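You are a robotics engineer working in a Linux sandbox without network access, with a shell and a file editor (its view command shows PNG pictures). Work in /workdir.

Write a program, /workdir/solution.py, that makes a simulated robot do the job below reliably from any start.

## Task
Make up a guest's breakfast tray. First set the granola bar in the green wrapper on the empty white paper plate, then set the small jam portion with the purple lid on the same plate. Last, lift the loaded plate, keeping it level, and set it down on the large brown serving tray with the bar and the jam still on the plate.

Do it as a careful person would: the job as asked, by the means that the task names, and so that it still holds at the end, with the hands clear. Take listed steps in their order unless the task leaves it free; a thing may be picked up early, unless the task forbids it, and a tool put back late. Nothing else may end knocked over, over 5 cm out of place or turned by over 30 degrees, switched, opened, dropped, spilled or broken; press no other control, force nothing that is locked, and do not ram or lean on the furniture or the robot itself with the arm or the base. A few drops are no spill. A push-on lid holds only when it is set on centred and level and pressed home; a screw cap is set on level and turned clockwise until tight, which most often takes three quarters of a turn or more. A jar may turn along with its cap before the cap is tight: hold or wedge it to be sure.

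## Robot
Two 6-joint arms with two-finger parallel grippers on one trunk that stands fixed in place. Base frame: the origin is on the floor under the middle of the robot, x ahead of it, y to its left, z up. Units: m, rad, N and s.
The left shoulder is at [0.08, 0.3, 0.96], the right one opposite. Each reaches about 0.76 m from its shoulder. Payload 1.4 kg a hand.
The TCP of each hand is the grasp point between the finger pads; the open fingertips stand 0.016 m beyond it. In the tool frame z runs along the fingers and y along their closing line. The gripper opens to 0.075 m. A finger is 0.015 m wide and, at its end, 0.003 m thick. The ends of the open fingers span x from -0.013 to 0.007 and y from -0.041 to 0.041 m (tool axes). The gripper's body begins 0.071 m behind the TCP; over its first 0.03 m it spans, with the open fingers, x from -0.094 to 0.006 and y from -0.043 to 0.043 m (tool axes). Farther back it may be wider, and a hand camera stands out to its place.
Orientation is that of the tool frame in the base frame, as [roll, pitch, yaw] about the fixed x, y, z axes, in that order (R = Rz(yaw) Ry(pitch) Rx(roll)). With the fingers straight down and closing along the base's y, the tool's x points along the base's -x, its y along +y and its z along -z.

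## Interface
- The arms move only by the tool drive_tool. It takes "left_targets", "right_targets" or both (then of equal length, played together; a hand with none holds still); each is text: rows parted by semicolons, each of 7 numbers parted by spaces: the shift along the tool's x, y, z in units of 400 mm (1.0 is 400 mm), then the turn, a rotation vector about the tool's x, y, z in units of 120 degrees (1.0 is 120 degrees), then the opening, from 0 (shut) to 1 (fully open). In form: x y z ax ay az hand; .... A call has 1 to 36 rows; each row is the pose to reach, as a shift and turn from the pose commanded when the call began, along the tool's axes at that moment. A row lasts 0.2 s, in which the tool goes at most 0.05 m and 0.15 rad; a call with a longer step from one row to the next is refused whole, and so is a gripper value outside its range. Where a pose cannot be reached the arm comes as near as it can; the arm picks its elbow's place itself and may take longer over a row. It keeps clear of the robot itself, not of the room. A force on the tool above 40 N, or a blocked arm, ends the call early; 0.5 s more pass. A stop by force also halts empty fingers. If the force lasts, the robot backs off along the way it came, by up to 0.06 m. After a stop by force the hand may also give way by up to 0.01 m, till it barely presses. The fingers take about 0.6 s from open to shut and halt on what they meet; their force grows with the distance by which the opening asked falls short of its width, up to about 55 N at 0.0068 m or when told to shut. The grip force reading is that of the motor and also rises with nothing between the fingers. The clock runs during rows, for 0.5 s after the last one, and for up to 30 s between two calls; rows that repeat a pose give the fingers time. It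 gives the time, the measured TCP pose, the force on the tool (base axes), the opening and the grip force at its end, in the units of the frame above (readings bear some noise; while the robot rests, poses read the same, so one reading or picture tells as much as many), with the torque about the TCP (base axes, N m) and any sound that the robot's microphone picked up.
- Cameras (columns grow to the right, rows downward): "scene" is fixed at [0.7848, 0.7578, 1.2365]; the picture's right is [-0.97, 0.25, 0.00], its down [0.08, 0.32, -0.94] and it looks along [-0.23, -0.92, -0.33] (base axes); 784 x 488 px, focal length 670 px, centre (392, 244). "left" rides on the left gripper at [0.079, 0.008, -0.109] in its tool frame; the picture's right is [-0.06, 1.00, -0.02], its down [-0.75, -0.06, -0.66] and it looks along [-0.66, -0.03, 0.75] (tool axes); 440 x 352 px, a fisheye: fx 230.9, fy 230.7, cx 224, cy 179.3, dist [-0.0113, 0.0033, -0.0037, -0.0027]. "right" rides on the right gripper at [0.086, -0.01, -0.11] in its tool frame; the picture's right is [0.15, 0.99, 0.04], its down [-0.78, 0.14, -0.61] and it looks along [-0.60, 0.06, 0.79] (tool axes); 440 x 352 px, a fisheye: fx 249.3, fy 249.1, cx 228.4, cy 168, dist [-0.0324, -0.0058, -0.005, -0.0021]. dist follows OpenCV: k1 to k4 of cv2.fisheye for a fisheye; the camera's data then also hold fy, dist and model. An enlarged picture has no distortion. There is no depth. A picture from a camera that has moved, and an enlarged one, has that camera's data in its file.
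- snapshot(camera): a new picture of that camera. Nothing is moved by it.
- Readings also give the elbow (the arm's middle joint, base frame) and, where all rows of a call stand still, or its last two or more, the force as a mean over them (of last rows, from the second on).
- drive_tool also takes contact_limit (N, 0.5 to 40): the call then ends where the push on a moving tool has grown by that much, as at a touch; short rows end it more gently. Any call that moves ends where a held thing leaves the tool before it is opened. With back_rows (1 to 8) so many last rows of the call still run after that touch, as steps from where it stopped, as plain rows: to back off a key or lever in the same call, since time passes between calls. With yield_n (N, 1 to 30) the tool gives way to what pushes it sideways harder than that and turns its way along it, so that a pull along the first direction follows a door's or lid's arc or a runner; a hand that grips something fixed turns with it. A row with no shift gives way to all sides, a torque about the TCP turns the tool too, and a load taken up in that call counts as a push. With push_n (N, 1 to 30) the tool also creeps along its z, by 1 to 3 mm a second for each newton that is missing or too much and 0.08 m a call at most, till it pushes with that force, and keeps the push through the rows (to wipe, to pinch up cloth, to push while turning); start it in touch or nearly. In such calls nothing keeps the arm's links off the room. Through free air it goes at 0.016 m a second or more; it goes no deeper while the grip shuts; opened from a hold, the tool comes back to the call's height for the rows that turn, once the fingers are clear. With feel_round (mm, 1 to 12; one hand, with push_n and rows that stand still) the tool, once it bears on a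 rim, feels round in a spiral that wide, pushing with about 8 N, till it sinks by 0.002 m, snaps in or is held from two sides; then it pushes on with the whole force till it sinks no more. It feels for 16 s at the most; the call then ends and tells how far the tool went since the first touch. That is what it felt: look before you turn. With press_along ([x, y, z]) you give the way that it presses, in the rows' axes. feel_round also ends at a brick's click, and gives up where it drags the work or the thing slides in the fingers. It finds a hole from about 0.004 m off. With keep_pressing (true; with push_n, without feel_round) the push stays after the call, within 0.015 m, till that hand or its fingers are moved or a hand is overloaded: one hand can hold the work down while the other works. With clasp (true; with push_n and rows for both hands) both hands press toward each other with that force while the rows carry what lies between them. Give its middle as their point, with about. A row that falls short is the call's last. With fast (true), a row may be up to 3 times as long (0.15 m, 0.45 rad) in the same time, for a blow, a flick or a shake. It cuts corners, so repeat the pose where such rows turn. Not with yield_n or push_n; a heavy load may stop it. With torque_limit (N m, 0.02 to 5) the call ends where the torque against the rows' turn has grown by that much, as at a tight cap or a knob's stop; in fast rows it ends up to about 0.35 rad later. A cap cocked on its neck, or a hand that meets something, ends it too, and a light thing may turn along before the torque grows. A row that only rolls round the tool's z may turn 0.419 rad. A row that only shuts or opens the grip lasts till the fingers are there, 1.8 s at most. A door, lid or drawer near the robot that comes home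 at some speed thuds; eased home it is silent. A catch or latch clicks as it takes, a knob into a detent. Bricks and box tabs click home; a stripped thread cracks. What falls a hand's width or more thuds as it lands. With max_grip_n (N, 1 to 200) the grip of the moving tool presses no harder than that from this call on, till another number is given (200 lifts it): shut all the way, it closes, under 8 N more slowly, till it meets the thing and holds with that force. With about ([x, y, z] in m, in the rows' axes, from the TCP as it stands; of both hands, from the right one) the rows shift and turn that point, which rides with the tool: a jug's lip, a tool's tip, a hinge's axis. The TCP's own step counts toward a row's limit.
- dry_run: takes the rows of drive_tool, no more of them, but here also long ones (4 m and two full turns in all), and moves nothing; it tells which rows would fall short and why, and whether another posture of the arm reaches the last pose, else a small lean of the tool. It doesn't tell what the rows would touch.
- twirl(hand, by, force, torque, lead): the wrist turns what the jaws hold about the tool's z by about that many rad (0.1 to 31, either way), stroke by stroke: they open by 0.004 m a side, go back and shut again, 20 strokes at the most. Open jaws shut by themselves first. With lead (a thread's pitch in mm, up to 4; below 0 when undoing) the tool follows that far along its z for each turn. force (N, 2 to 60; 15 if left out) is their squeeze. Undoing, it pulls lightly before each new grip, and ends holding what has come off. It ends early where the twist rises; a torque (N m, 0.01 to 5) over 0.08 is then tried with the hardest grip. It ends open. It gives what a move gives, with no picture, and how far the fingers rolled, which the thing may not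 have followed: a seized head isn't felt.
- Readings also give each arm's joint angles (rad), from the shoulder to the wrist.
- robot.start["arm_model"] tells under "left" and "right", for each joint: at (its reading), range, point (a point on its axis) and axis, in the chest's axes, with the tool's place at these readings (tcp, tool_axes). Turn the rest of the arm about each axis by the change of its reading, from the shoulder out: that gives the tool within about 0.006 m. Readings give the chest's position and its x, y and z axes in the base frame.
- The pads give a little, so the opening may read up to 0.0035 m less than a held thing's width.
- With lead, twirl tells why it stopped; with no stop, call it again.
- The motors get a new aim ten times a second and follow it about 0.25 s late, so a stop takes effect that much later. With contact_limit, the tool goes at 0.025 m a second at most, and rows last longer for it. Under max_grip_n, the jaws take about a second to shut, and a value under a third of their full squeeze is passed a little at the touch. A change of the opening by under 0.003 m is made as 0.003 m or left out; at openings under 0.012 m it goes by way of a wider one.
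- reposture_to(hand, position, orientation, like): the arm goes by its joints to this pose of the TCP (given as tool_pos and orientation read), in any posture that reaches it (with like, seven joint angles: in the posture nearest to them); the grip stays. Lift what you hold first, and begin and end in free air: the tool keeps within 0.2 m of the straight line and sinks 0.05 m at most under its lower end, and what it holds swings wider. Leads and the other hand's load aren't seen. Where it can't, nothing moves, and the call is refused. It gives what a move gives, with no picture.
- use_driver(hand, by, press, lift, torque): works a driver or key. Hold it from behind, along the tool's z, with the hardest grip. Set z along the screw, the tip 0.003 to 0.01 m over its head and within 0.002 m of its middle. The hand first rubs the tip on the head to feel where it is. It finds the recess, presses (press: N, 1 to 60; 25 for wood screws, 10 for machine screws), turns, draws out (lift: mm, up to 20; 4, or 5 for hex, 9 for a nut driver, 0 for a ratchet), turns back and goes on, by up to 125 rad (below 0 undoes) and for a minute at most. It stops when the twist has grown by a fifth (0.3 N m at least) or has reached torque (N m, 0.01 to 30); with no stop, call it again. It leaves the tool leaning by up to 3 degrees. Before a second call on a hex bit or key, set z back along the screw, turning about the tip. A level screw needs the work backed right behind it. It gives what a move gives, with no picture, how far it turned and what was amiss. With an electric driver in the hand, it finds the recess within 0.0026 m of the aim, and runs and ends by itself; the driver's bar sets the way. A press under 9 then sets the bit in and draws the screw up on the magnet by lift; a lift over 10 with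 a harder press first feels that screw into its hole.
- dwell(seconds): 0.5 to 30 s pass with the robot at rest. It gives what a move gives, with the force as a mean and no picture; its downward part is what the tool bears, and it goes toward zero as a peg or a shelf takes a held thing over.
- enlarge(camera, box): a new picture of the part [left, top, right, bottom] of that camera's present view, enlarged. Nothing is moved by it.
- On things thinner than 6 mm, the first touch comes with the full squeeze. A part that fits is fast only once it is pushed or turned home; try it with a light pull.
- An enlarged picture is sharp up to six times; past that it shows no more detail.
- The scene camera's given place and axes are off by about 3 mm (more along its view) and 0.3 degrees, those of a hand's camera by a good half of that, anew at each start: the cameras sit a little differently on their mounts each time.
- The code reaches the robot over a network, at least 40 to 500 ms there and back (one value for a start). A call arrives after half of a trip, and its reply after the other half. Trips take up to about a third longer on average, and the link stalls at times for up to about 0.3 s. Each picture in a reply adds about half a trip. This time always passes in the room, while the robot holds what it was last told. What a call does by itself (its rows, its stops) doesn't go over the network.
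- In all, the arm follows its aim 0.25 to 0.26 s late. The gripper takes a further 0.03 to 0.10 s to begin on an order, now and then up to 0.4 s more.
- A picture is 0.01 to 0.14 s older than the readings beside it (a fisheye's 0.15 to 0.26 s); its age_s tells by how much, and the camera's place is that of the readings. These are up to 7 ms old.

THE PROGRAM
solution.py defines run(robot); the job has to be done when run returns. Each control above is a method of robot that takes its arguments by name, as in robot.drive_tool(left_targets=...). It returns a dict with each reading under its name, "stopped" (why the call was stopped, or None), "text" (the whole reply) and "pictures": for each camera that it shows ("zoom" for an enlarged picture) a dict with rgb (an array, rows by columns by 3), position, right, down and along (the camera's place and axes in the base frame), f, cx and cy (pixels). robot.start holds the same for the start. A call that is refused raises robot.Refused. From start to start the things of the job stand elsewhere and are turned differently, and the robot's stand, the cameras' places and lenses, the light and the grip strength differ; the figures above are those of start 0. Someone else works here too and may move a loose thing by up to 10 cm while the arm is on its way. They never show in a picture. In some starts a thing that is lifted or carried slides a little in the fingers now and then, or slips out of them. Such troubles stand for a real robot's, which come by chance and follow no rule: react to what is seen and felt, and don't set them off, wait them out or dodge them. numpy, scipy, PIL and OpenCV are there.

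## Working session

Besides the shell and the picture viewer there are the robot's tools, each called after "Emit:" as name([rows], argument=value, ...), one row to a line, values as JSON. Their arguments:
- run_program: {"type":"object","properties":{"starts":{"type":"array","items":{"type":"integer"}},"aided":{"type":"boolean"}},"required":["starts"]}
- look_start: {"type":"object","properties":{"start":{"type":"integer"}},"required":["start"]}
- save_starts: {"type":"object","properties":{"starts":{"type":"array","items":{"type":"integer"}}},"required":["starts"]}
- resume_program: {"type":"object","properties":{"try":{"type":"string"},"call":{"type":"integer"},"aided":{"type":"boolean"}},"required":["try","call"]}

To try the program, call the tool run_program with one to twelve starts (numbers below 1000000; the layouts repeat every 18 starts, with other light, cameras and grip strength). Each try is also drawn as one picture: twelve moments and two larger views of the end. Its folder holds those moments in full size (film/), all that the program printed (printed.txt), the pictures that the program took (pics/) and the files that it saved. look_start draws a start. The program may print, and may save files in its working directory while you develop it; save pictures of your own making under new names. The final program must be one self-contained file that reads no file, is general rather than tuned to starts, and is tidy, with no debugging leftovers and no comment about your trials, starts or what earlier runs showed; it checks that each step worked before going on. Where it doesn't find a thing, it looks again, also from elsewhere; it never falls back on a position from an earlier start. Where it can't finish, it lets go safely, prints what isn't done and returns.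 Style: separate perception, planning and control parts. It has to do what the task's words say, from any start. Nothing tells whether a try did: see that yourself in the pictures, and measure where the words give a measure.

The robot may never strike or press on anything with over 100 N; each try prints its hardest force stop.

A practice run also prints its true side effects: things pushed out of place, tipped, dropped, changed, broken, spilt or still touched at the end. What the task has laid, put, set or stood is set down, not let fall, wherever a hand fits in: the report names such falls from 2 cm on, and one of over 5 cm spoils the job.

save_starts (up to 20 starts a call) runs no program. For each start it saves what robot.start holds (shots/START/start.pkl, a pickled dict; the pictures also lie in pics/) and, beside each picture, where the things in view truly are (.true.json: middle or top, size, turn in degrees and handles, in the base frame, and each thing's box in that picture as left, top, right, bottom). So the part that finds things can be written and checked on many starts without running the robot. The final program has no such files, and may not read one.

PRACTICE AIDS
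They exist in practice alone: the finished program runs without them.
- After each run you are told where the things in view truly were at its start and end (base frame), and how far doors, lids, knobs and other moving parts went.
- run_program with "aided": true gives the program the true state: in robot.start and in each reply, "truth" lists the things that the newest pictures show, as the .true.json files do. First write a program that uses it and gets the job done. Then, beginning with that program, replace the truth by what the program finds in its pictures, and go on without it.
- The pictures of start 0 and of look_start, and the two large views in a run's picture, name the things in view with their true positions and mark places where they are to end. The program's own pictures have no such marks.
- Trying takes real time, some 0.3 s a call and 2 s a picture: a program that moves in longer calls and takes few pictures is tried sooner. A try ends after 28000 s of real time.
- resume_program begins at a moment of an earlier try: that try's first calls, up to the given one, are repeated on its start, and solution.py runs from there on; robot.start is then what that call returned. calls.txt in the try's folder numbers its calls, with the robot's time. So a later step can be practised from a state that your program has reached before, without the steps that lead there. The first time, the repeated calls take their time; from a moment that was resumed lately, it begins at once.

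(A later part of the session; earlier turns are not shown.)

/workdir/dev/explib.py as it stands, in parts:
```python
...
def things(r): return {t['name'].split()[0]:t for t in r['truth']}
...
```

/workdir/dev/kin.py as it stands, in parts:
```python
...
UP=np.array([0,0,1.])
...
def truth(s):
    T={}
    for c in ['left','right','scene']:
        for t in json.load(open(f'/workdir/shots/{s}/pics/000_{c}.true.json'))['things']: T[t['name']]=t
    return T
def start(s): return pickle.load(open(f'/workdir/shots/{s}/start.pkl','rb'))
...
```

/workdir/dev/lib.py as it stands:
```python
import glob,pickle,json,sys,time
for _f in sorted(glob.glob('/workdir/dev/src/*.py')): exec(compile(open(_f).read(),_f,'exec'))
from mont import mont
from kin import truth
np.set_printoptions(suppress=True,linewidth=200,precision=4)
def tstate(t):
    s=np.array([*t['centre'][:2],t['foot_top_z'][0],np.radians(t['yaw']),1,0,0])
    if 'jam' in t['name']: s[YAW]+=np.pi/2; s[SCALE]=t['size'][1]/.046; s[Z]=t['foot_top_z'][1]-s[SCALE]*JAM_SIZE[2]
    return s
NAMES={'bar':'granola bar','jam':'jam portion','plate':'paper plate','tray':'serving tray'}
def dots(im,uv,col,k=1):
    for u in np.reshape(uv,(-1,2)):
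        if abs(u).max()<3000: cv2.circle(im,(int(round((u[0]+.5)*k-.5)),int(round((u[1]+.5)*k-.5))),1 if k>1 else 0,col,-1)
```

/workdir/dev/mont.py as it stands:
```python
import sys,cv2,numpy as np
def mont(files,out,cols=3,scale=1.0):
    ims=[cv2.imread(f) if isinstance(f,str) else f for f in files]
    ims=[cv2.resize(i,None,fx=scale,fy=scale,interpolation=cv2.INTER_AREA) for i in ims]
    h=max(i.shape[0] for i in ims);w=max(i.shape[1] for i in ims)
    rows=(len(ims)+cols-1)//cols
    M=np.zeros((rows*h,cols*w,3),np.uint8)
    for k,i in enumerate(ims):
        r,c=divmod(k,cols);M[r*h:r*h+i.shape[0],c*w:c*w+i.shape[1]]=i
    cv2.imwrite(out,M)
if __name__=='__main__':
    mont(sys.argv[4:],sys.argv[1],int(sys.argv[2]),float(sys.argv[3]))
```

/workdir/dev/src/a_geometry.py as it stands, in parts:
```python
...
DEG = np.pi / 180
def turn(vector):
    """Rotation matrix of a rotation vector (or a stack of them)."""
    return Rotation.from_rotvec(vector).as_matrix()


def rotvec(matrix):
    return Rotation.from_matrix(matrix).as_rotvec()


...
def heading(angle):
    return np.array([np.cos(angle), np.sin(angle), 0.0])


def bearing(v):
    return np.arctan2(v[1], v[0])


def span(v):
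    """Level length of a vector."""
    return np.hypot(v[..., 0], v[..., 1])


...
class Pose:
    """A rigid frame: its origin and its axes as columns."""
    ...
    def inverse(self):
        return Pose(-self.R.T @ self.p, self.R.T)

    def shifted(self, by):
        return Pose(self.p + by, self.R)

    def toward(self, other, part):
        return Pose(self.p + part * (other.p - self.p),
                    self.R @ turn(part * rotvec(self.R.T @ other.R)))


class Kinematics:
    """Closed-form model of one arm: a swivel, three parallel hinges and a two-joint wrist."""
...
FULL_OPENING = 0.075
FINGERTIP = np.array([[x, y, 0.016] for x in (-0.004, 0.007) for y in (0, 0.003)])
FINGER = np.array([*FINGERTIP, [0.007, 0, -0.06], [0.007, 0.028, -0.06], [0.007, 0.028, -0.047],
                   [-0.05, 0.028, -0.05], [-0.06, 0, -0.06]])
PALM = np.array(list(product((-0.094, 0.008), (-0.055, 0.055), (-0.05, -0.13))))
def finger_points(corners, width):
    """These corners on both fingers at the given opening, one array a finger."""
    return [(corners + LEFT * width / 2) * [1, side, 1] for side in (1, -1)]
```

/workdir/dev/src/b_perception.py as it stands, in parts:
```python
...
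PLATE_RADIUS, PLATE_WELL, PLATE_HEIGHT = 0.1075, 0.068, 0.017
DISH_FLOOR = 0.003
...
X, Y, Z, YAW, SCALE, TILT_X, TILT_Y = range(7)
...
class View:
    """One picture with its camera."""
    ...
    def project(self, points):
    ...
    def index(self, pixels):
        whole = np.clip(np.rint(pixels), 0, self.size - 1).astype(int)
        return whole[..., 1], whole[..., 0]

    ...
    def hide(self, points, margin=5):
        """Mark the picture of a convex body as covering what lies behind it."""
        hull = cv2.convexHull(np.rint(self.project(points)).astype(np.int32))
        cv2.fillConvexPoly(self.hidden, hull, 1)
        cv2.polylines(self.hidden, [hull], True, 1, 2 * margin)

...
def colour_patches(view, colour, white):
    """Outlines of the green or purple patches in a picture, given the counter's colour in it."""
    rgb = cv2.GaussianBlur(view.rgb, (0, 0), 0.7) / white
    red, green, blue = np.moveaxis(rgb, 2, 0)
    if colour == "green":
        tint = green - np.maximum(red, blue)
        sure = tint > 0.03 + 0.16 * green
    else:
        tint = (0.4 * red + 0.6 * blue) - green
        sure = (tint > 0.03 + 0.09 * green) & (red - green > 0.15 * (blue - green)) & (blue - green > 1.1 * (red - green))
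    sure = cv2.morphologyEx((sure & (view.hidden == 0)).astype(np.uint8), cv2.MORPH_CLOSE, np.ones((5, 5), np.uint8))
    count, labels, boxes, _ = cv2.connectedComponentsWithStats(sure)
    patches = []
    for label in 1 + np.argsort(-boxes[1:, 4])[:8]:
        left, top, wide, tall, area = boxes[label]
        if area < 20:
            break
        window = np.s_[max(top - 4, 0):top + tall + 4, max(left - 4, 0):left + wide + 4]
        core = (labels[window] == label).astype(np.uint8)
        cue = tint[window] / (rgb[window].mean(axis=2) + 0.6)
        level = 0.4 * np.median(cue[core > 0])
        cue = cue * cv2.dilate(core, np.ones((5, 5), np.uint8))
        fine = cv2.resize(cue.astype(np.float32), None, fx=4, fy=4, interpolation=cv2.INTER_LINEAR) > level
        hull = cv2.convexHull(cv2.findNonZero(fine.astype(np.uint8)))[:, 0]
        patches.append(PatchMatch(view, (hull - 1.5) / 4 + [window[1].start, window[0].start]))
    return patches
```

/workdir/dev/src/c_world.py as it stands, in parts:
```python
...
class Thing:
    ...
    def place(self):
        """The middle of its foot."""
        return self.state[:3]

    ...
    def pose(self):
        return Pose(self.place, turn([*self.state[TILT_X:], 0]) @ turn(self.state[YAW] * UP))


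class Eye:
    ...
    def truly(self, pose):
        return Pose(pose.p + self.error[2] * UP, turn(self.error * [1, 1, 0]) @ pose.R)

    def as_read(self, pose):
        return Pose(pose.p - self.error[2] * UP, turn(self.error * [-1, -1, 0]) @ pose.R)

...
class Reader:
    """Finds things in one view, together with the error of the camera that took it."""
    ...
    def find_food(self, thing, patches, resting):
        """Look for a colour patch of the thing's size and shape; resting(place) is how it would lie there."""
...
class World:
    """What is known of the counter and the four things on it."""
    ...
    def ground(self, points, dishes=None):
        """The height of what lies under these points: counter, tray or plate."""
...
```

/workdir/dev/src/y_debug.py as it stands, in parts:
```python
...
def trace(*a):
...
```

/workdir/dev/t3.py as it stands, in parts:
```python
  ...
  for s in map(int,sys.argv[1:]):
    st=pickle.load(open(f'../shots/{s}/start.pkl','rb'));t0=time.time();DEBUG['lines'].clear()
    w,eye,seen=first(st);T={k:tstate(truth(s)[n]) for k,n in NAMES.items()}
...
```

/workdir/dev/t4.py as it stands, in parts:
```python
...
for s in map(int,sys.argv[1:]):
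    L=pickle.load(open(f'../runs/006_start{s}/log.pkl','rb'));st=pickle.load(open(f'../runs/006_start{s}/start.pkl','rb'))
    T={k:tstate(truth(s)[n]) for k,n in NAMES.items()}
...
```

```bash
cd /workdir/dev; cat > t5.py <<'E'
from lib import *
DEBUG['save']=False
for s in (1,2,4,11,13,14,24,33):
    p=pickle.load(open(f'../runs/006_start{s}/log.pkl','rb'))[6]
    T={k:tstate(truth(s)[n]) for k,n in NAMES.items()}
    v=View(p);tool=Pose(p['tp'],p['tR'])
    for b in [*finger_points(FINGER,p['w']),PALM]: v.hide(tool(b))
    w=World(.96);w.counter=T['plate'][2]
    r=Reader(v,Eye('l',[3*DEG,3*DEG,.015]),tool.p,w.counter);m=v.project(T['jam'][:3])
    ps=colour_patches(v,'purple',r.white);q=min(ps,key=lambda q:np.linalg.norm(q.middle-m))
    M=np.zeros(v.hidden.shape,np.uint8);cv2.fillConvexPoly(M,np.rint(q.outline).astype(np.int32),1)
    c=np.median(v.rgb[M>0],axis=0);n=c/r.white;DEBUG['lines'].clear();r.find_food(w.jam,ps,w.resting)
    print(s,len(ps),r.white,c,n.round(2),'ratio %.2f'%((n[0]-n[1])/(n[2]-n[1])),q.used.mean(),[l[l.index('misfit'):] for l in DEBUG['lines'] if 'misfit' in l][:2])
E
python3 t5.py
```

```text
1 3 [239. 252. 242.] [82. 45. 87.] [0.34 0.18 0.36] ratio 0.91 1.0 ['misfit 1.93 off 0.8763 [68.25 23.  ]', 'misfit 3.543 off 1.282 [68.25 23.  ]']
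2 2 [210. 224. 228.] [67. 35. 86.] [0.32 0.16 0.38] ratio 0.74 1.0 ['misfit 0.9274 off 0.3148 [70.5 25.5]', 'misfit 6.035 off 1.722 [70.5 25.5]']
4 2 [193. 201. 198.] [72. 36. 82.] [0.37 0.18 0.41] ratio 0.83 1.0 ['misfit 0.7774 off 0.343 [84. 30.]', 'misfit 4.248 off 1.428 [84. 30.]']
11 2 [181.  174.  173.5] [66. 30. 69.] [0.36 0.17 0.4 ] ratio 0.85 1.0 ['misfit 0.411 off 0.3462 [70.5  33.25]', 'misfit 4.977 off 1.61 [70.5  33.25]']
13 5 [235. 219. 205.] [71. 31. 70.] [0.3  0.14 0.34] ratio 0.80 1.0 ['misfit 4.657 off 1.604 [47.25 22.  ]', 'misfit 1.52 off 0.7967 [47.25 22.  ]']
14 3 [211. 210. 232.] [ 85.  50. 109.] [0.4  0.24 0.47] ratio 0.71 1.0 ['misfit 4.686 off 1.408 [65.25 28.5 ]', 'misfit 0.2842 off 0.2414 [65.25 28.5 ]']
24 1 [223. 210. 213.] [85. 41. 95.] [0.38 0.2  0.45] ratio 0.74 1.0 ['misfit 5.802 off 1.82 [65.25 31.75]', 'misfit 0.6661 off 0.2951 [65.25 31.75]']
33 5 [218.5 229.  215. ] [ 92.  46. 106.] [0.42 0.2  0.49] ratio 0.75 1.0 ['misfit 5.752 off 1.614 [49.75 25.25]', 'misfit 0.7448 off 0.2916 [49.75 25.25]']
```

```bash
cd /workdir/dev; python3 - <<'E'
s=open('src/b_perception.py').read()
s=s.replace("""        sure = (tint > 0.03 + 0.09 * green) & (red - green > 0.15 * (blue - green)) & (blue - green > 1.1 * (red - green))""","""        balanced = (red - green > 0.3 * (blue - green)) & (blue - green > 0.55 * (red - green))
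        sure = (tint > 0.03 + 0.09 * green) & balanced""")
open('src/b_perception.py','w').write(s)
E
cat > src/d_planning.py <<'E'
# ======================================================================================
# Planning
# ======================================================================================

PAD = np.array([0.0005, 0.0, 0.009])    # where the fingertips meet a low thing, in tool axes
CARRY_HEIGHT = 0.034                    # just over the rims, so that nothing can fall far
CAMERA_RADIUS = 0.013
FINGER_SKIN = np.array([[x, y, 0.016 - back]
                        for back in (0, 0.007, 0.015, 0.025, 0.037, 0.05, 0.063)
                        for x in np.linspace(0.007, -0.004 - 0.7 * back, 3)
                        for y in (0, 0.003 + 0.4 * back)])


def hand_axes(yaw, lean, side_tilt=0.0):
    """Fingers down and closing across `yaw`, then leaned so that they point along it. Takes stacks."""
    yaw, lean, side_tilt = (np.asarray(a, float)[..., None] for a in (yaw, lean, side_tilt))
    return turn(yaw * UP) @ turn(side_tilt * AHEAD) @ turn(-lean * LEFT) @ FINGERS_DOWN


def grid(*ranges):
    return [a.ravel() for a in np.meshgrid(*ranges, indexing="ij")]


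def both_fingers(corners, R, opening):
    """Points of both fingers from the TCP, for stacks of tool axes and openings."""
    one = corners + np.asarray(opening)[..., None, None] / 2 * LEFT
    return np.concatenate([one, one * [1, -1, 1]], axis=-2) @ np.swapaxes(R, -1, -2)


def shortfall(value, wanted):
    """0 where a value has the wanted size, growing to 1 where it is zero."""
    return np.maximum(1 - value / wanted, 0) ** 2


@dataclass
class Grasp:
    """A hand pose with the opening to come in with. A hold that is not firm only serves to shift a thing."""
    pose: Pose
    opening: float
    firm: bool = True


class Planner:
    """Chooses hand poses for one arm by rating many candidates."""

    def __init__(self, world, kinematics, eye, camera_in_tool):
        self.world, self.kinematics, self.eye, self.camera = world, kinematics, eye, camera_in_tool

    def slack(self, p, R):
        read = self.eye.as_read(Pose(p, R))
        return self.kinematics.slack(read.p, read.R)

    def outward(self, place):
        return bearing(place - self.kinematics.base)

    def lookout(self, place, distance=0.42):
        """A high pose from which the hand's camera overlooks the counter toward a place."""
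        yaw = self.outward(place)
        base = np.array([*self.kinematics.base[:2], self.world.counter + 0.18])
        return Pose(base + distance * heading(yaw), hand_axes(yaw, 32 * DEG))

    def gap(self, points, things):
        """The least distance from each set of points to these things."""
        gaps = [np.ones(points.shape[:-2])]
        for thing in things:
            if thing.state is not None:
                inset = self.world.inset(thing, points)
                top = thing.place[2] + thing.size[2]
                if thing.polarity:
                    top = np.where(inset > 0, self.world.ground(points, [thing]), top)
                apart = np.stack([-inset, points[..., 2] - top], axis=-1)
                gaps.append((span(np.maximum(apart, 0)) + np.minimum(apart.max(axis=-1), 0)).min(axis=-1))
        return np.min(gaps, axis=0)

    def camera_gap(self, p, R, things):
        lens = (p + R @ self.camera)[:, None]
        return np.minimum(self.gap(lens, things), lens[:, 0, 2] - self.world.counter) - CAMERA_RADIUS

    def lean_for_plate(self):
        """The least lean at which the hand reaches the middle of the plate."""
        leans = np.arange(0, 48, 2) * DEG
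        R = hand_axes(self.outward(self.world.plate.place), leans)
        reached = self.slack(self.world.plate.place + 0.012 * UP - R @ PAD, R) > 0.008
        return leans[reached][0] if reached.any() else leans[-1]

    def pick(self, food, present=None):
        """The best way to take a piece of food by its long sides, or None. Prefers the present tool axes."""
        world = self.world
        length, width, _ = food.size * food.state[SCALE]
        way, skew, lean, side_tilt, offset = grid(
            [0, np.pi], np.arange(-45, 46, 5) * DEG, np.arange(-18, 52, 3) * DEG, np.array([-5, 0, 5]) * DEG,
            np.linspace(-0.3, 0.3, 7) * length)
        R = hand_axes(food.state[YAW] + way + skew, lean, side_tilt)
        p = food.place + offset[:, None] * heading(food.state[YAW]) - R @ PAD + 0.008 * UP
        slack = np.minimum(self.slack(p, R), self.slack(p + CARRY_HEIGHT * UP, R) + 0.008)
        upright = np.maximum(self.lean_for_plate() - lean, 0)
        firm = (upright < 13 * DEG) & (np.abs(offset) < 0.023) & (np.abs(skew) < 21 * DEG)
        cost = ((skew / (12 * DEG)) ** 2 + (side_tilt / (4 * DEG)) ** 2 + 6 * shortfall(slack, 0.015)
                + ((lean - 30 * DEG) / (30 * DEG)) ** 2 + (offset / (0.2 * length)) ** 2
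                + np.where(firm, (offset / 0.012) ** 2 + (upright / (6 * DEG)) ** 2, 12))
        if present is not None:
            cost += np.minimum(np.linalg.norm(rotvec(present.T @ R), axis=1) / (15 * DEG), 2)
        best = [k for k in np.argsort(cost) if slack[k] > 0.003][:1500]
        if not best:
            return None
        k, opening = grid(best, np.minimum([width + 0.014, width + 0.026, 1], FULL_OPENING))
        p, R = p[k], R[k]
        fingers = both_fingers(FINGER_SKIN, R, opening)
        p[:, 2] = food.place[2] - fingers[..., 2].min(axis=1)
        fingers += p[:, None]
        others = [t for t in (world.bar, world.jam, world.plate, world.tray) if t is not food and t.state is not None]
        beside = [t for t in others if not (t.polarity and world.inset(t, food.place) > 0)]
        own, near, lens = self.gap(fingers, [food]), self.gap(fingers, beside), self.camera_gap(p, R, others)
        total = (cost[k] + 6 * shortfall(own, 0.012) + 6 * shortfall(near, 0.01) + 6 * shortfall(lens, 0.014)
                 + 10 * opening + 1000 * ((own < 0.003) | (lens < 0.003)))
        choice = total.argmin()
        trace("pick", food.name, "cost", total[choice], "skew/lean/side", np.array([skew, lean, side_tilt])[:, k[choice]] / DEG, "off", offset[k[choice]], "need", self.lean_for_plate() / DEG, "slack", slack[k[choice]], "gaps", np.array([own, near, lens])[:, choice].round(3), "open", opening[choice], firm[k[choice]])  #DBG
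        if total[choice] > 1000:
            return None
        return Grasp(Pose(p[choice], R[choice]), opening[choice], firm[k[choice]])

    def set_down(self, food, held, present=None):
        """The hand pose that sets a held piece of food in the plate's well, beside the other piece, or None.

        `held` is the food's pose in tool axes. The first piece goes off the middle to leave room.
        """
        world, plate = self.world, self.world.plate
        other = world.jam if food is world.bar else world.bar
        length, width, _ = food.size * food.state[SCALE]
        steps = np.arange(-0.048, 0.049, 0.006)
        dx, dy, swing, tip = grid(steps, steps, np.arange(-48, 49, 8) * DEG, np.arange(-3, 16, 3) * DEG)
        yaw = self.outward(plate.place) + swing
        R = hand_axes(yaw, np.arctan2(-held.R[0, 2], -held.R[2, 2]) + tip)
        spot = plate.place + np.c_[dx, dy, np.full(len(dx), DISH_FLOOR)]
        p = spot - R @ held.p
        slack = self.slack(p, R)
        keep = (slack > 0.003) & (np.hypot(dx, dy) < 0.05)
        if not keep.any():
            return None
        dx, dy, swing, tip, yaw, R, p, slack = (a[keep] for a in (dx, dy, swing, tip, yaw, R, p, slack))
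        edge = np.array(list(product(np.linspace(-0.5, 0.5, 5) * length, np.linspace(-0.5, 0.5, 3) * width, [0.005])))
        edge = p[:, None] + held(edge) @ np.swapaxes(R, 1, 2)
        fingers = p[:, None] + both_fingers(FINGER_SKIN, R, width + 0.014)
        overhang = np.maximum(span(edge - plate.place).max(axis=1) - PLATE_WELL + 0.006, 0)
        near = self.gap(np.concatenate([edge, fingers], axis=1), [other])
        lens = self.camera_gap(p, R, [other, plate, world.tray])
        cost = ((overhang / 0.008) ** 2 + (tip / (5 * DEG)) ** 2 + (swing / (40 * DEG)) ** 2 + (dx ** 2 + dy ** 2) / 0.04 ** 2
                + 5 * shortfall(slack, 0.015) + 20 * shortfall(near, 0.01) + 6 * shortfall(lens, 0.014)
                + 1000 * (lens < 0.002))
        if other.state is None or world.inset(plate, other.place) < 0:
            cost += 6 * shortfall(np.abs(dy * np.cos(yaw) - dx * np.sin(yaw)), 0.024)
        if present is not None:
            cost += np.minimum(span(p - present.p) / 0.02, 1) + np.linalg.norm(rotvec(present.R.T @ R), axis=1) / (20 * DEG)
        choice = cost.argmin()
        trace("place", food.name, "cost", cost[choice], "d", np.array([dx, dy])[:, choice], "swing/tip", np.array([swing, tip])[:, choice] / DEG, "slack/over/near/lens", np.array([slack, overhang, near, lens])[:, choice].round(3))  #DBG
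        return Pose(p[choice], R[choice]) if cost[choice] < 1000 else None


E
cat > t6.py <<'E'
from lib import *
DEBUG['save']=False
for s in range(18):
    st=pickle.load(open(f'../shots/{s}/start.pkl','rb'));w=World(.96)
    for k,n in NAMES.items(): getattr(w,k).state=tstate(truth(s)[n])
    w.counter=w.plate.state[2];w.jam.state[2]=w.counter
    P=Planner(w,Kinematics(st,'left'),Eye('left',[1,1,1]),np.array([.083,.009,-.108]));t0=time.time()
    for f in(w.bar,w.jam):
        g=P.pick(f)
        if g is None: trace('NO PICK');continue
        if g.firm:
            f.state[3]=bearing(g.pose.R[:,1])+np.pi/2
            held=g.pose.inverse()@f.pose;q=P.set_down(f,held)
            if q is None: trace('NO PLACE');continue
            o=q@held;f.state[:3]=o.p;f.state[3]=bearing(o.R[:,0])
    import re
    print(s,*[re.sub(r'granola |portion |skew/lean/side |slack/over/near/lens |swing/tip |gaps |cost | open \S+|0(?=\.)','',l) for l in DEBUG['lines'] if 'NO' in l or float(l.split('cost')[1].split()[0])>3.5],sep=' | ');DEBUG['lines'].clear()
print(time.time()-t0)
E
python3 t6.py | tr -s ' '
```

```text
0
1
2 | pick jam 24.75 [-3. 51. -5.] off 0 need 46 slack .006411 [.01 .007 .009] False
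3
4
5 | NO PICK
6
7
8
9
10
11
12 | place jam 4.002 d [.036 .03 ] [-8. 3.] [.014 .01 .008 .038]
13
14
15
16 | pick bar 3.896 [2. 48. .] off 0 need 34 slack .01594 [.012 .187 .013] True
17
0.7955706119537354
```

```bash
cd /workdir/dev; python3 - <<'E'
s=open('src/d_planning.py').read()
s=s.replace('''    pose: Pose
    opening: float
    firm: bool = True
''','''    pose: Pose
    opening: float
    held: Pose              # the thing in tool axes, once it is held: x along the fingers, z up
    size: np.ndarray        # its size along those axes
    firm: bool
''')
s=s.replace('''take a piece of food by its long sides, or None''','''take a piece of food by two opposite sides, or None''')
s=s.replace('''        length, width, _ = food.size * food.state[SCALE]
        way, skew, lean, side_tilt, offset = grid(
            [0, np.pi], np.arange(-45, 46, 5) * DEG, np.arange(-18, 52, 3) * DEG, np.array([-5, 0, 5]) * DEG,
            np.linspace(-0.3, 0.3, 7) * length)
        R = hand_axes(food.state[YAW] + way + skew, lean, side_tilt)
        p = food.place + offset[:, None] * heading(food.state[YAW]) - R @ PAD + 0.008 * UP
''','''        size = food.size * food.state[SCALE]
        quarter, skew, lean, side_tilt, part = grid(
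            range(0, 4, 1 if size[0] < FULL_OPENING - 0.015 else 2), np.arange(-45, 46, 5) * DEG,
            np.arange(-18, 52, 3) * DEG, np.array([-5, 0, 5]) * DEG, np.linspace(-0.3, 0.3, 7))
        length, width = size[quarter % 2], size[1 - quarter % 2]
        way, offset = food.state[YAW] + quarter * np.pi / 2, part * length
        R = hand_axes(way + skew, lean, side_tilt)
        p = food.place + offset[:, None] * heading(way) - R @ PAD + 0.008 * UP
''').replace("(offset / (0.2 * length)) ** 2\n","(part / 0.2) ** 2 + 1.5 * (quarter % 2)\n")
s=s.replace('''        k, opening = grid(best, np.minimum([width + 0.014, width + 0.026, 1], FULL_OPENING))
        p, R = p[k], R[k]
''','''        k, play = grid(best, [0.014, 0.026, 0.04])
        p, R, opening = p[k], R[k], np.minimum(width[k] + play, FULL_OPENING)
''').replace("+ 10 * opening +","+ 10 * play +")
s=s.replace('''        return Grasp(Pose(p[choice], R[choice]), opening[choice], firm[k[choice]])
''','''        pose, k = Pose(p[choice], R[choice]), k[choice]
        squared = Pose(food.place + offset[k] * (heading(way[k]) - heading(way[k] + skew[k])), turn((way[k] + skew[k]) * UP))
        return Grasp(pose, opening[choice], pose.inverse() @ squared, np.array([length[k], width[k], size[2]]), firm[k])
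''')
s=s.replace("def set_down(self, food, held, present=None):","def set_down(self, food, grasp, present=None):").replace("`held` is the food's pose in tool axes. The first","The first")
s=s.replace('''        length, width, _ = food.size * food.state[SCALE]
        steps''','''        held, (length, width, _) = grasp.held, grasp.size
        steps''')
s=s.replace('''                        for y in (0, 0.003 + 0.4 * back)])
''','''                        for y in (0, 0.003 + 0.4 * back)])
FINGER_ROOT = np.array([[x, y, z] for x, y in ((0.007, 0.028), (-0.02, 0.028), (-0.05, 0.028), (-0.094, 0.012))
                        for z in (-0.05, -0.065)])
RIM_PITCH = 25 * DEG                    # the slope of the plate's wall, along which the fingers pinch it
RIM_BITE = 0.02
RIM_OPENING = 0.026
''')
s=s.rstrip()+'''

    def rim_grip(self, present=None):
        """The pose in which the open fingers straddle the plate's rim, and the way in; or None."""
        world, plate = self.world, self.world.plate
        swing, roll = grid(np.arange(-60, 61, 5) * DEG, [-np.pi / 2, np.pi / 2])
        yaw = self.outward(plate.place) + swing
        tilt = turn([*plate.state[TILT_X:], 0])
        inward = heading(yaw) @ tilt.T
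        R = tilt @ hand_axes(yaw, np.pi / 2 - RIM_PITCH) @ turn(roll[:, None] * UP)
        p = plate.place + PLATE_HEIGHT * tilt[:, 2] - PLATE_RADIUS * inward - R @ [-0.002, 0, 0.016 - RIM_BITE]
        fingers = both_fingers(np.concatenate([FINGER_SKIN, FINGER_ROOT]), R, RIM_OPENING)
        lowest = ((p[:, None] + both_fingers(FINGERTIP, R, RIM_OPENING) - plate.place) @ tilt[:, 2]).min(axis=1)
        p += (0.003 - lowest)[:, None] * tilt[:, 2]
        slack = np.minimum(self.slack(p + CARRY_HEIGHT * UP, R), self.slack(p - 0.05 * inward, R))
        near = np.min([self.gap((p - back * inward)[:, None] + fingers, [world.tray]) for back in (0, 0.02, 0.04)], axis=0)
        food = self.gap(p[:, None] + fingers - 0.01 * UP, [world.bar, world.jam])
        cost = ((swing / (40 * DEG)) ** 2 + (yaw / (40 * DEG)) ** 2 + 5 * shortfall(slack, 0.02)
                + 8 * shortfall(near, 0.012) + 8 * shortfall(food, 0.008) + 1000 * (slack < 0.003))
        if present is not None:
            cost += np.linalg.norm(rotvec(present.T @ R), axis=1) / (15 * DEG)
        choice = cost.argmin()
        trace("rim", cost[choice], "yaw/roll", np.array([yaw, roll])[:, choice] / DEG, np.array([slack, near, food])[:, choice])  #DBG
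        return (Pose(p[choice], R[choice]), inward[choice]) if cost[choice] < 1000 else None

    def landing(self, held, present=None):
        """The hand pose that sets the held plate level on the tray with the fingers clear of its rim, or None.

        `held` is the plate's pose in tool axes.
        """
        tray = self.world.tray
        steps = np.arange(-0.08, 0.081, 0.008)
        dx, dy, swing = grid(steps, steps, np.arange(-60, 61, 5) * DEG)
        yaw = self.outward(tray.place) + swing
        R = turn((yaw - bearing(held.R[2]))[:, None] * UP) @ held.R.T
        spot = tray.place + np.c_[dx, dy, np.full(len(dx), DISH_FLOOR)]
        p = spot - R @ held.p
        slack = np.minimum(self.slack(p + CARRY_HEIGHT * UP, R), self.slack(p - 0.04 * R[:, :, 2], R))
        room = self.world.inset(tray, spot) - PLATE_RADIUS
        fingers = p[:, None] + both_fingers(np.concatenate([FINGER_SKIN, FINGER_ROOT]), R, RIM_OPENING)
        low = fingers[..., 2] < tray.place[2] + tray.size[2] + 0.002
        inside = np.where(low, self.world.inset(tray, fingers) - TRAY_WALL / 2, 1).min(axis=1)
        cost = ((dx ** 2 + dy ** 2) / 0.04 ** 2 + (swing / (40 * DEG)) ** 2 + 5 * shortfall(slack, 0.02)
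                + 30 * shortfall(room, 0.035) + 4 * shortfall(inside, 0.02) + 1000 * ((slack < 0.003) | (room < 0.005)))
        if present is not None:
            cost += np.minimum(span(p - present.p) / 0.02, 1) + np.linalg.norm(rotvec(present.R.T @ R), axis=1) / (40 * DEG)
        choice = cost.argmin()
        trace("landing", cost[choice], np.array([dx, dy, slack, room, inside])[:, choice], swing[choice] / DEG)  #DBG
        return Pose(p[choice], R[choice]) if cost[choice] < 1000 else None


'''
open('src/d_planning.py','w').write(s)
s=open('src/a_geometry.py').read()
s=s.replace("return np.array([np.cos(angle), np.sin(angle), 0.0])","return np.stack([np.cos(angle), np.sin(angle), np.zeros(np.shape(angle))], axis=-1)")
open('src/a_geometry.py','w').write(s)
E
cat > src/e_control.py <<'E'
# ======================================================================================
# Control
# ======================================================================================

BRISK, STEADY, GENTLE = 0.03, 0.018, 0.008    # mean metres a row
FOOD_GRIP, FULL_GRIP = 5.5, 200               # newtons


class Arm:
    """Moves one arm. Poses given to it and by it are true ones, as far as its camera has told."""

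    def __init__(self, robot, side, world):
        self.robot, self.side = robot, side
        self.kinematics = Kinematics(robot.start, side)
        self.eye = Eye(side, [3 * DEG, 3 * DEG, 0.015])
        self.take(robot.start)
        self.command, self.opening = self.reading, FULL_OPENING
        self.joints_at_last_look = self.joints
        camera = self.reading.inverse()(robot.start["pictures"][side]["position"])
        self.plan = Planner(world, self.kinematics, self.eye, camera)

    def take(self, reply):
        axes = Rotation.from_euler("xyz", reply[f"{self.side}_orientation"]).as_matrix()
        self.reading = Pose(np.array(reply[f"{self.side}_tool_pos"]), axes)
        self.joints = np.array(reply[f"{self.side}_joint angles"])[Kinematics.JOINTS]
        self.width = reply[f"{self.side}_gripper_width"]

    @property
    def pose(self):
        return self.eye.truly(self.reading)

    def within_reach(self, pose):
        """The pose, drawn in toward the shoulder as far as needed."""
        pulls = np.arange(0, 0.15, 0.0005)[:, None] * heading(bearing(self.kinematics.base - pose(self.kinematics.wrist)))
        slack = self.kinematics.slack(pose.p + pulls, pose.R)
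        return pose.shifted(pulls[np.argmax(np.minimum(slack, 0.0015))])

    def drive(self, command, speed=BRISK, opening=None, rest=0, **options):
        """Ease the commanded pose along a straight line. Tells whether the robot ran it to its end."""
        self.opening = self.opening if opening is None else opening
        line = np.linspace(0, 1, 21)
        path = [self.within_reach(self.command.toward(command, part)) for part in line]
        effort = np.cumsum([0] + [1e-6 + max(np.linalg.norm(b.p - a.p), 0.33 * np.linalg.norm(rotvec(a.R.T @ b.R)))
                                  for a, b in zip(path, path[1:])])
        count = min(int(np.ceil(effort[-1] / speed)), 36 - rest)
        clock = np.minimum(np.arange(1, count + rest + 1) / count, 1)
        rows = []
        for part in np.interp(clock ** 2 * (3 - 2 * clock) * effort[-1], effort, line):
            aim = self.within_reach(self.command.toward(command, part))
            step = self.command.inverse() @ aim
            numbers = [*step.p / 0.4, *rotvec(step.R) / (120 * DEG), np.clip(self.opening / FULL_OPENING, 0, 1)]
            rows.append(" ".join(f"{n:.6f}" for n in numbers))
        reply = self.robot.drive_tool(**{f"{self.side}_targets": "; ".join(rows)}, **options)
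        self.take(reply)
        trace(self.side[0], "t", reply["t"], "true", self.pose.p, "lag", ((self.reading.p - aim.p) * 1e3).round(1), "F", np.array(reply[f"{self.side}_force"]), "w", self.width, reply[f"{self.side}_finger_force"], *[f"{k}: {v}" for k, v in reply.items() if v and not k.startswith(("left_", "right_", "chest", "t", "pictures", "left joints", "right joints", "stopped in"))])  #DBG
        self.command = self.reading if reply["stopped"] else aim
        return not reply["stopped"]

    def move(self, pose, speed=BRISK, opening=None):
        return self.drive(self.eye.as_read(pose), speed, opening)

    def settle(self, pose, tolerance=0.003, rounds=2):
        """Make up for the distance by which the soft joints rest off their command."""
        goal = self.eye.as_read(pose)
        for _ in range(rounds):
            miss, twist = goal.p - self.reading.p, rotvec(goal.R @ self.reading.R.T)
            if np.linalg.norm(miss) < tolerance or np.linalg.norm(self.command.p - goal.p) > 0.02:
                break
            self.drive(Pose(self.command.p + 0.85 * miss, turn(0.85 * twist) @ self.command.R), GENTLE)

    def grip(self, opening, force=None):
        """Move the fingers and wait for them."""
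        self.drive(self.command, opening=opening, rest=1, **({"max_grip_n": force} if force else {}))

    def touch_down(self, pose, press=0.0):
        """Lower the hand onto a surface expected at this pose, till it no longer follows its command.

        It then rests there, with the command `press` metres deeper than a bare touch needs.
        Gives how much higher than expected it came to rest.
        """
        goal = self.eye.as_read(pose)
        lag, step = 0.007, max(self.command.p[2] - goal.p[2] - 0.003, 0.004)
        while self.command.p[2] > goal.p[2] - 0.035:
            before = self.reading.p[2]
            sideways = np.clip(0.5 * (goal.p - self.reading.p), -0.003, 0.003) * [1, 1, 0]
            finished = self.drive(self.command.shifted(sideways - step * UP), GENTLE)
            behind = self.reading.p[2] - self.command.p[2]
            if before - self.reading.p[2] > 0.0012:
                lag = min(behind, 0.012)
            if not finished or behind > lag + 0.006:
                break
            step = 0.004
        self.drive(self.command.shifted((self.reading.p[2] - self.command.p[2] - lag + 0.004 - press) * UP), GENTLE)
        trace("touched", (self.reading.p - goal.p) * 1e3)  #DBG
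        return self.reading.p[2] - goal.p[2]


E
cat > src/f_task.py <<'E'
# ======================================================================================
# The job
# ======================================================================================


class Job:
    def __init__(self, robot):
        self.robot = robot
        self.world = World(robot.start["chest position"][2])
        self.arms = [Arm(robot, side, self.world) for side in ("left", "right")]
        self.scene = Eye("scene", [0.3 * DEG, 0.3 * DEG, 0.04])

    def look(self, arm, wanted, grasp=None, **options):
        view = View(self.robot.snapshot(camera=arm.side)["pictures"][arm.side])
        for part in (*finger_points(FINGER, arm.width), PALM):
            view.hide(arm.reading(part))
        if grasp:
            view.hide((arm.reading @ grasp.held)(grasp.size * list(product((-0.55, 0.55), (-0.5, 0.5), (0, 1)))))
        arm.eye.age(np.abs(arm.joints - arm.joints_at_last_look).max())
        arm.joints_at_last_look = arm.joints
        return self.world.read(view, arm.eye, arm.reading.p, wanted, **options)
E
cat > mk.sh <<'E'
#!/bin/bash
# mk.sh extra.py : debug build ; mk.sh final : clean build
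cd /workdir/dev
if [ "$1" = final ]; then cat src/[a-f]_*.py | grep -v '#DBG$' > ../solution.py; else cat src/*.py "$@" > ../solution.py; fi
python3 -m py_compile ../solution.py
E
chmod +x mk.sh
cat >> src/y_debug.py <<'E'


def tell(robot, tag):
    for t in robot.snapshot(camera="scene").get("truth") or []:
        if t["name"] in ("granola bar", "paper plate", "jam portion"):
            trace("TRUTH", tag, t["name"], t["centre"], "yaw", t["yaw"], "tilt", t["tilt"], t["foot_top_z"])


def closeup(robot, P, name, half=0.16):
    v = View(robot.start["pictures"]["scene"])
    u = v.project(P)
    h = v.focal[0] * half / np.linalg.norm(P - v.camera.p) * np.array([1, .62])
    u = np.clip(u, h, v.size - h)
    r = robot.enlarge(camera="scene", box=[int(x) for x in (*(u - h), *(u + h))])
    cv2.imwrite(f"close_{name}.jpg", r["pictures"]["zoom"]["rgb"][..., ::-1])
    for t in r.get("truth") or []:
        if t["name"] in ("granola bar", "paper plate", "jam portion"):
            trace("TRUTH", name, t["name"], t["centre"], "yaw", t["yaw"], "tilt", t["tilt"], t["foot_top_z"])
E
cat > x1.py <<'E'
def run(robot):
    job=Job(robot);w=job.world;L,R=job.arms
    w.read(View(robot.start['pictures']['scene']),job.scene,np.array([*WORK_MIDDLE,w.counter]),[w.plate])
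    dz=job.scene.error[2];w.counter-=dz
    for t in (w.plate,w.bar,w.jam):
        if t.state is not None: t.state[Z]-=dz
    trace('counter',w.counter)
    if R.pose.p[2]<w.counter+.1: R.move(Pose(np.array([*R.pose.p[:2],w.counter+.11]),R.pose.R))
    R.move(R.plan.lookout(np.array([.7,-.25,0])),opening=RIM_OPENING);job.look(R,[w.plate,w.tray])
    g,inw=R.plan.rim_grip()
    R.move(g.shifted(-.06*inw+.08*UP));job.look(R,[w.plate]);g,inw=R.plan.rim_grip(g.R)
    R.move(g.shifted(-.04*inw+.015*UP),STEADY);job.look(R,[w.plate]);g,inw=R.plan.rim_grip(g.R)
    R.move(g.shifted(-.028*inw+.002*UP),GENTLE);R.settle(g.shifted(-.026*inw+.001*UP),.002)
    R.drive(R.command.shifted(g.p-R.pose.p),GENTLE);trace('miss',(R.pose.p-g.p)*1e3)
    job.look(R,[w.plate]);closeup(robot,R.pose.p+.04*inw,'1in')
    R.grip(0,FULL_GRIP);closeup(robot,R.pose.p+.04*inw,'2shut');job.look(R,[w.plate],loose_plate=True)
    held=R.pose.inverse()@w.plate.pose
    R.move(g.shifted(.04*UP),GENTLE);w.plate.state[:3]=(R.pose@held).p
    closeup(robot,R.pose.p+.04*inw,'3up');job.look(R,[w.plate],loose_plate=True)
    held=R.pose.inverse()@w.plate.pose;trace('held',held.p,held.R[:,2],'pitch',np.arcsin(-R.pose.R[2,2])/DEG)
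    robot.dwell(seconds=10);closeup(robot,R.pose.p+.04*inw,'4wait')
E
./mk.sh x1.py
```

```text
(no output)
```

Emit:
run_program(starts=[33], aided=true)

```text
start 33: the program ran to its end; ended at 35 s after 20 calls; force stops 0; side effects: bench plate is still touched; picture: runs/008_start33/film.png
truly, at the start (base frame, m): granola bar middle [0.624, 0.203, 0.878], turned -142.0 degrees; paper plate middle [0.621, 0.02, 0.878], turned 12.0 degrees; jam portion middle [0.724, 0.186, 0.876], turned 83.0 degrees; serving tray middle [0.729, -0.314, 0.879], turned -81.0 degrees; upper cutlery drawer middle [0.666, -0.495, 0.66], slid to 0.0498 (shut 0.0, open 0.42); plastic fork tray middle [0.755, -0.357, 0.636], turned -93.0 degrees
truly, at the end (base frame, m): granola bar middle [0.624, 0.203, 0.878], turned -142.0 degrees; paper plate middle [0.628, 0.015, 0.915], turned 10.0 degrees; jam portion middle [0.724, 0.186, 0.876], turned 83.0 degrees; serving tray middle [0.729, -0.314, 0.879], turned -81.0 degrees
truly, parts that move: upper cutlery drawer slides from 0 (shut) to 420 (open) mm: 49.8 at the start, 49.8 to 49.8 on the way, 49.8 at the end
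```

```bash
cd /workdir/runs/008_start33; grep -v -E "accept|misfit|traced|TRUTH.*(jam|bar)" notes.txt | tr -s ' ' | sed 's/ | granola.*//; s/ | jam.*//'; python3 ../../dev/mont.py ../../dev/m1.png 2 0.8 close*.jpg
```

```text
LOOK 1 scene err [ 0.1766 -0.058 -10.002 ] +- [0.2352 0.2335 3.1402] | plate [0.626 0.02 0.86 0. 1.001 0. 0. ]
counter 0.87
r t 2.8 true [ 0.3936 -0.2983 0.9774] lag [ 0.7 -0.1 -2.6] F [-0.4 0.5 -2.7] w 0.075 0.1
r t 4.9 true [ 0.4792 -0.2687 1.0459] lag [ 0.6 -1.4 -4.1] F [-1.3 -0.3 -1.2] w 0.026 0.1
LOOK 2 right err [-2.6658 -3.1125 13.1358] +- [0.2592 0.3186 2.231 ] | plate [0.637 0.011 0.87 0. 1.001 0. 0. ] | tray [ 0.718 -0.33 0.87 -84.443 0.996 0. 0. ]
rim 0.2511 yaw/roll [ 13.2972 -90. ] [0.1173 0.1244 0.1506]
r t 11.8 true [ 0.4784 -0.0295 0.9783] lag [ 0.1 -0.8 4.1] F [ 0.2 -0.7 1.3] w 0.026 0.1
LOOK 3 right err [-1.9217 -3.2703 14.5286] +- [0.3429 0.349 1.9562] | plate [0.633 0.009 0.87 0. 1. 0. 0. ]
rim 0.2527 yaw/roll [ 13.3155 -90. ] [0.1165 0.1232 0.1555]
r t 13.9 true [ 0.4938 -0.0241 0.9148] lag [0.6 2.3 5.6] F [0.3 0.9 2.2] w 0.026 0.1
LOOK 4 right err [-1.9698 -3.259 14.4085] +- [0.27 0.2593 1.2475] | plate [0.634 0.007 0.87 0. 1. 0. 0. ]
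rim 0.2615 yaw/roll [ 13.114 -90. ] [0.1166 0.1215 0.1551]
r t 15.8 true [ 0.5028 -0.0261 0.8963] lag [-3.2 -1.1 0. ] F [-3.1 -1.2 1.4] w 0.026 0
r t 16.7 true [ 0.5072 -0.0237 0.8959] lag [-3.3 0. 0.5] F [-6.3 -4.1 3.5] w 0.026 0
r t 18.1 true [ 0.5354 -0.0185 0.8978] lag [-1.2 0.2 4.1] F [-3.7 -2.7 1.3] w 0.026 0
miss [2.0871 0.1815 3.5436]
LOOK 5 right err [-2.0818 -3.294 14.6037] +- [0.2721 0.2439 0.8948] | plate [0.638 0.009 0.87 0. 1. 0. 0. ]
TRUTH 1in paper plate [0.624, 0.02, 0.878] yaw 13 tilt 0 [0.87, 0.887]
r t 20.3 true [ 0.5353 -0.0188 0.8974] lag [-1.3 -0.1 3.5] F [-3.7 -2.5 1.4] w 0.0019 51.2
TRUTH 2shut paper plate [0.63, 0.019, 0.892] yaw 11 tilt 5 [0.871, 0.913]
LOOK 6 right err [-2.1301 -3.2557 14.0044] +- [0.3939 0.3751 1.7927] | plate [ 0.644 0.008 0.883 0. 1. 4.307 -2.146]
r t 23.1 true [ 0.532 -0.0201 0.9239] lag [ -1.3 -1.4 -10.4] F [ 0.8 -0.1 -2.5] w 0.0021 50.7
TRUTH 3up paper plate [0.627, 0.016, 0.915] yaw 11 tilt 3 [0.9, 0.93]
LOOK 7 right err [-2.1018 -3.2867 14.0523] +- [0.5847 0.5704 2.8564] | plate [ 0.641 0.007 0.906 0. 1. 3.002 -0.752]
held [-0.0014 -0.0336 0.109 ] [ 0.0578 -0.8862 -0.4596] pitch 25.99
TRUTH 4wait paper plate [0.628, 0.015, 0.915] yaw 10 tilt 3 [0.9, 0.93]
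```

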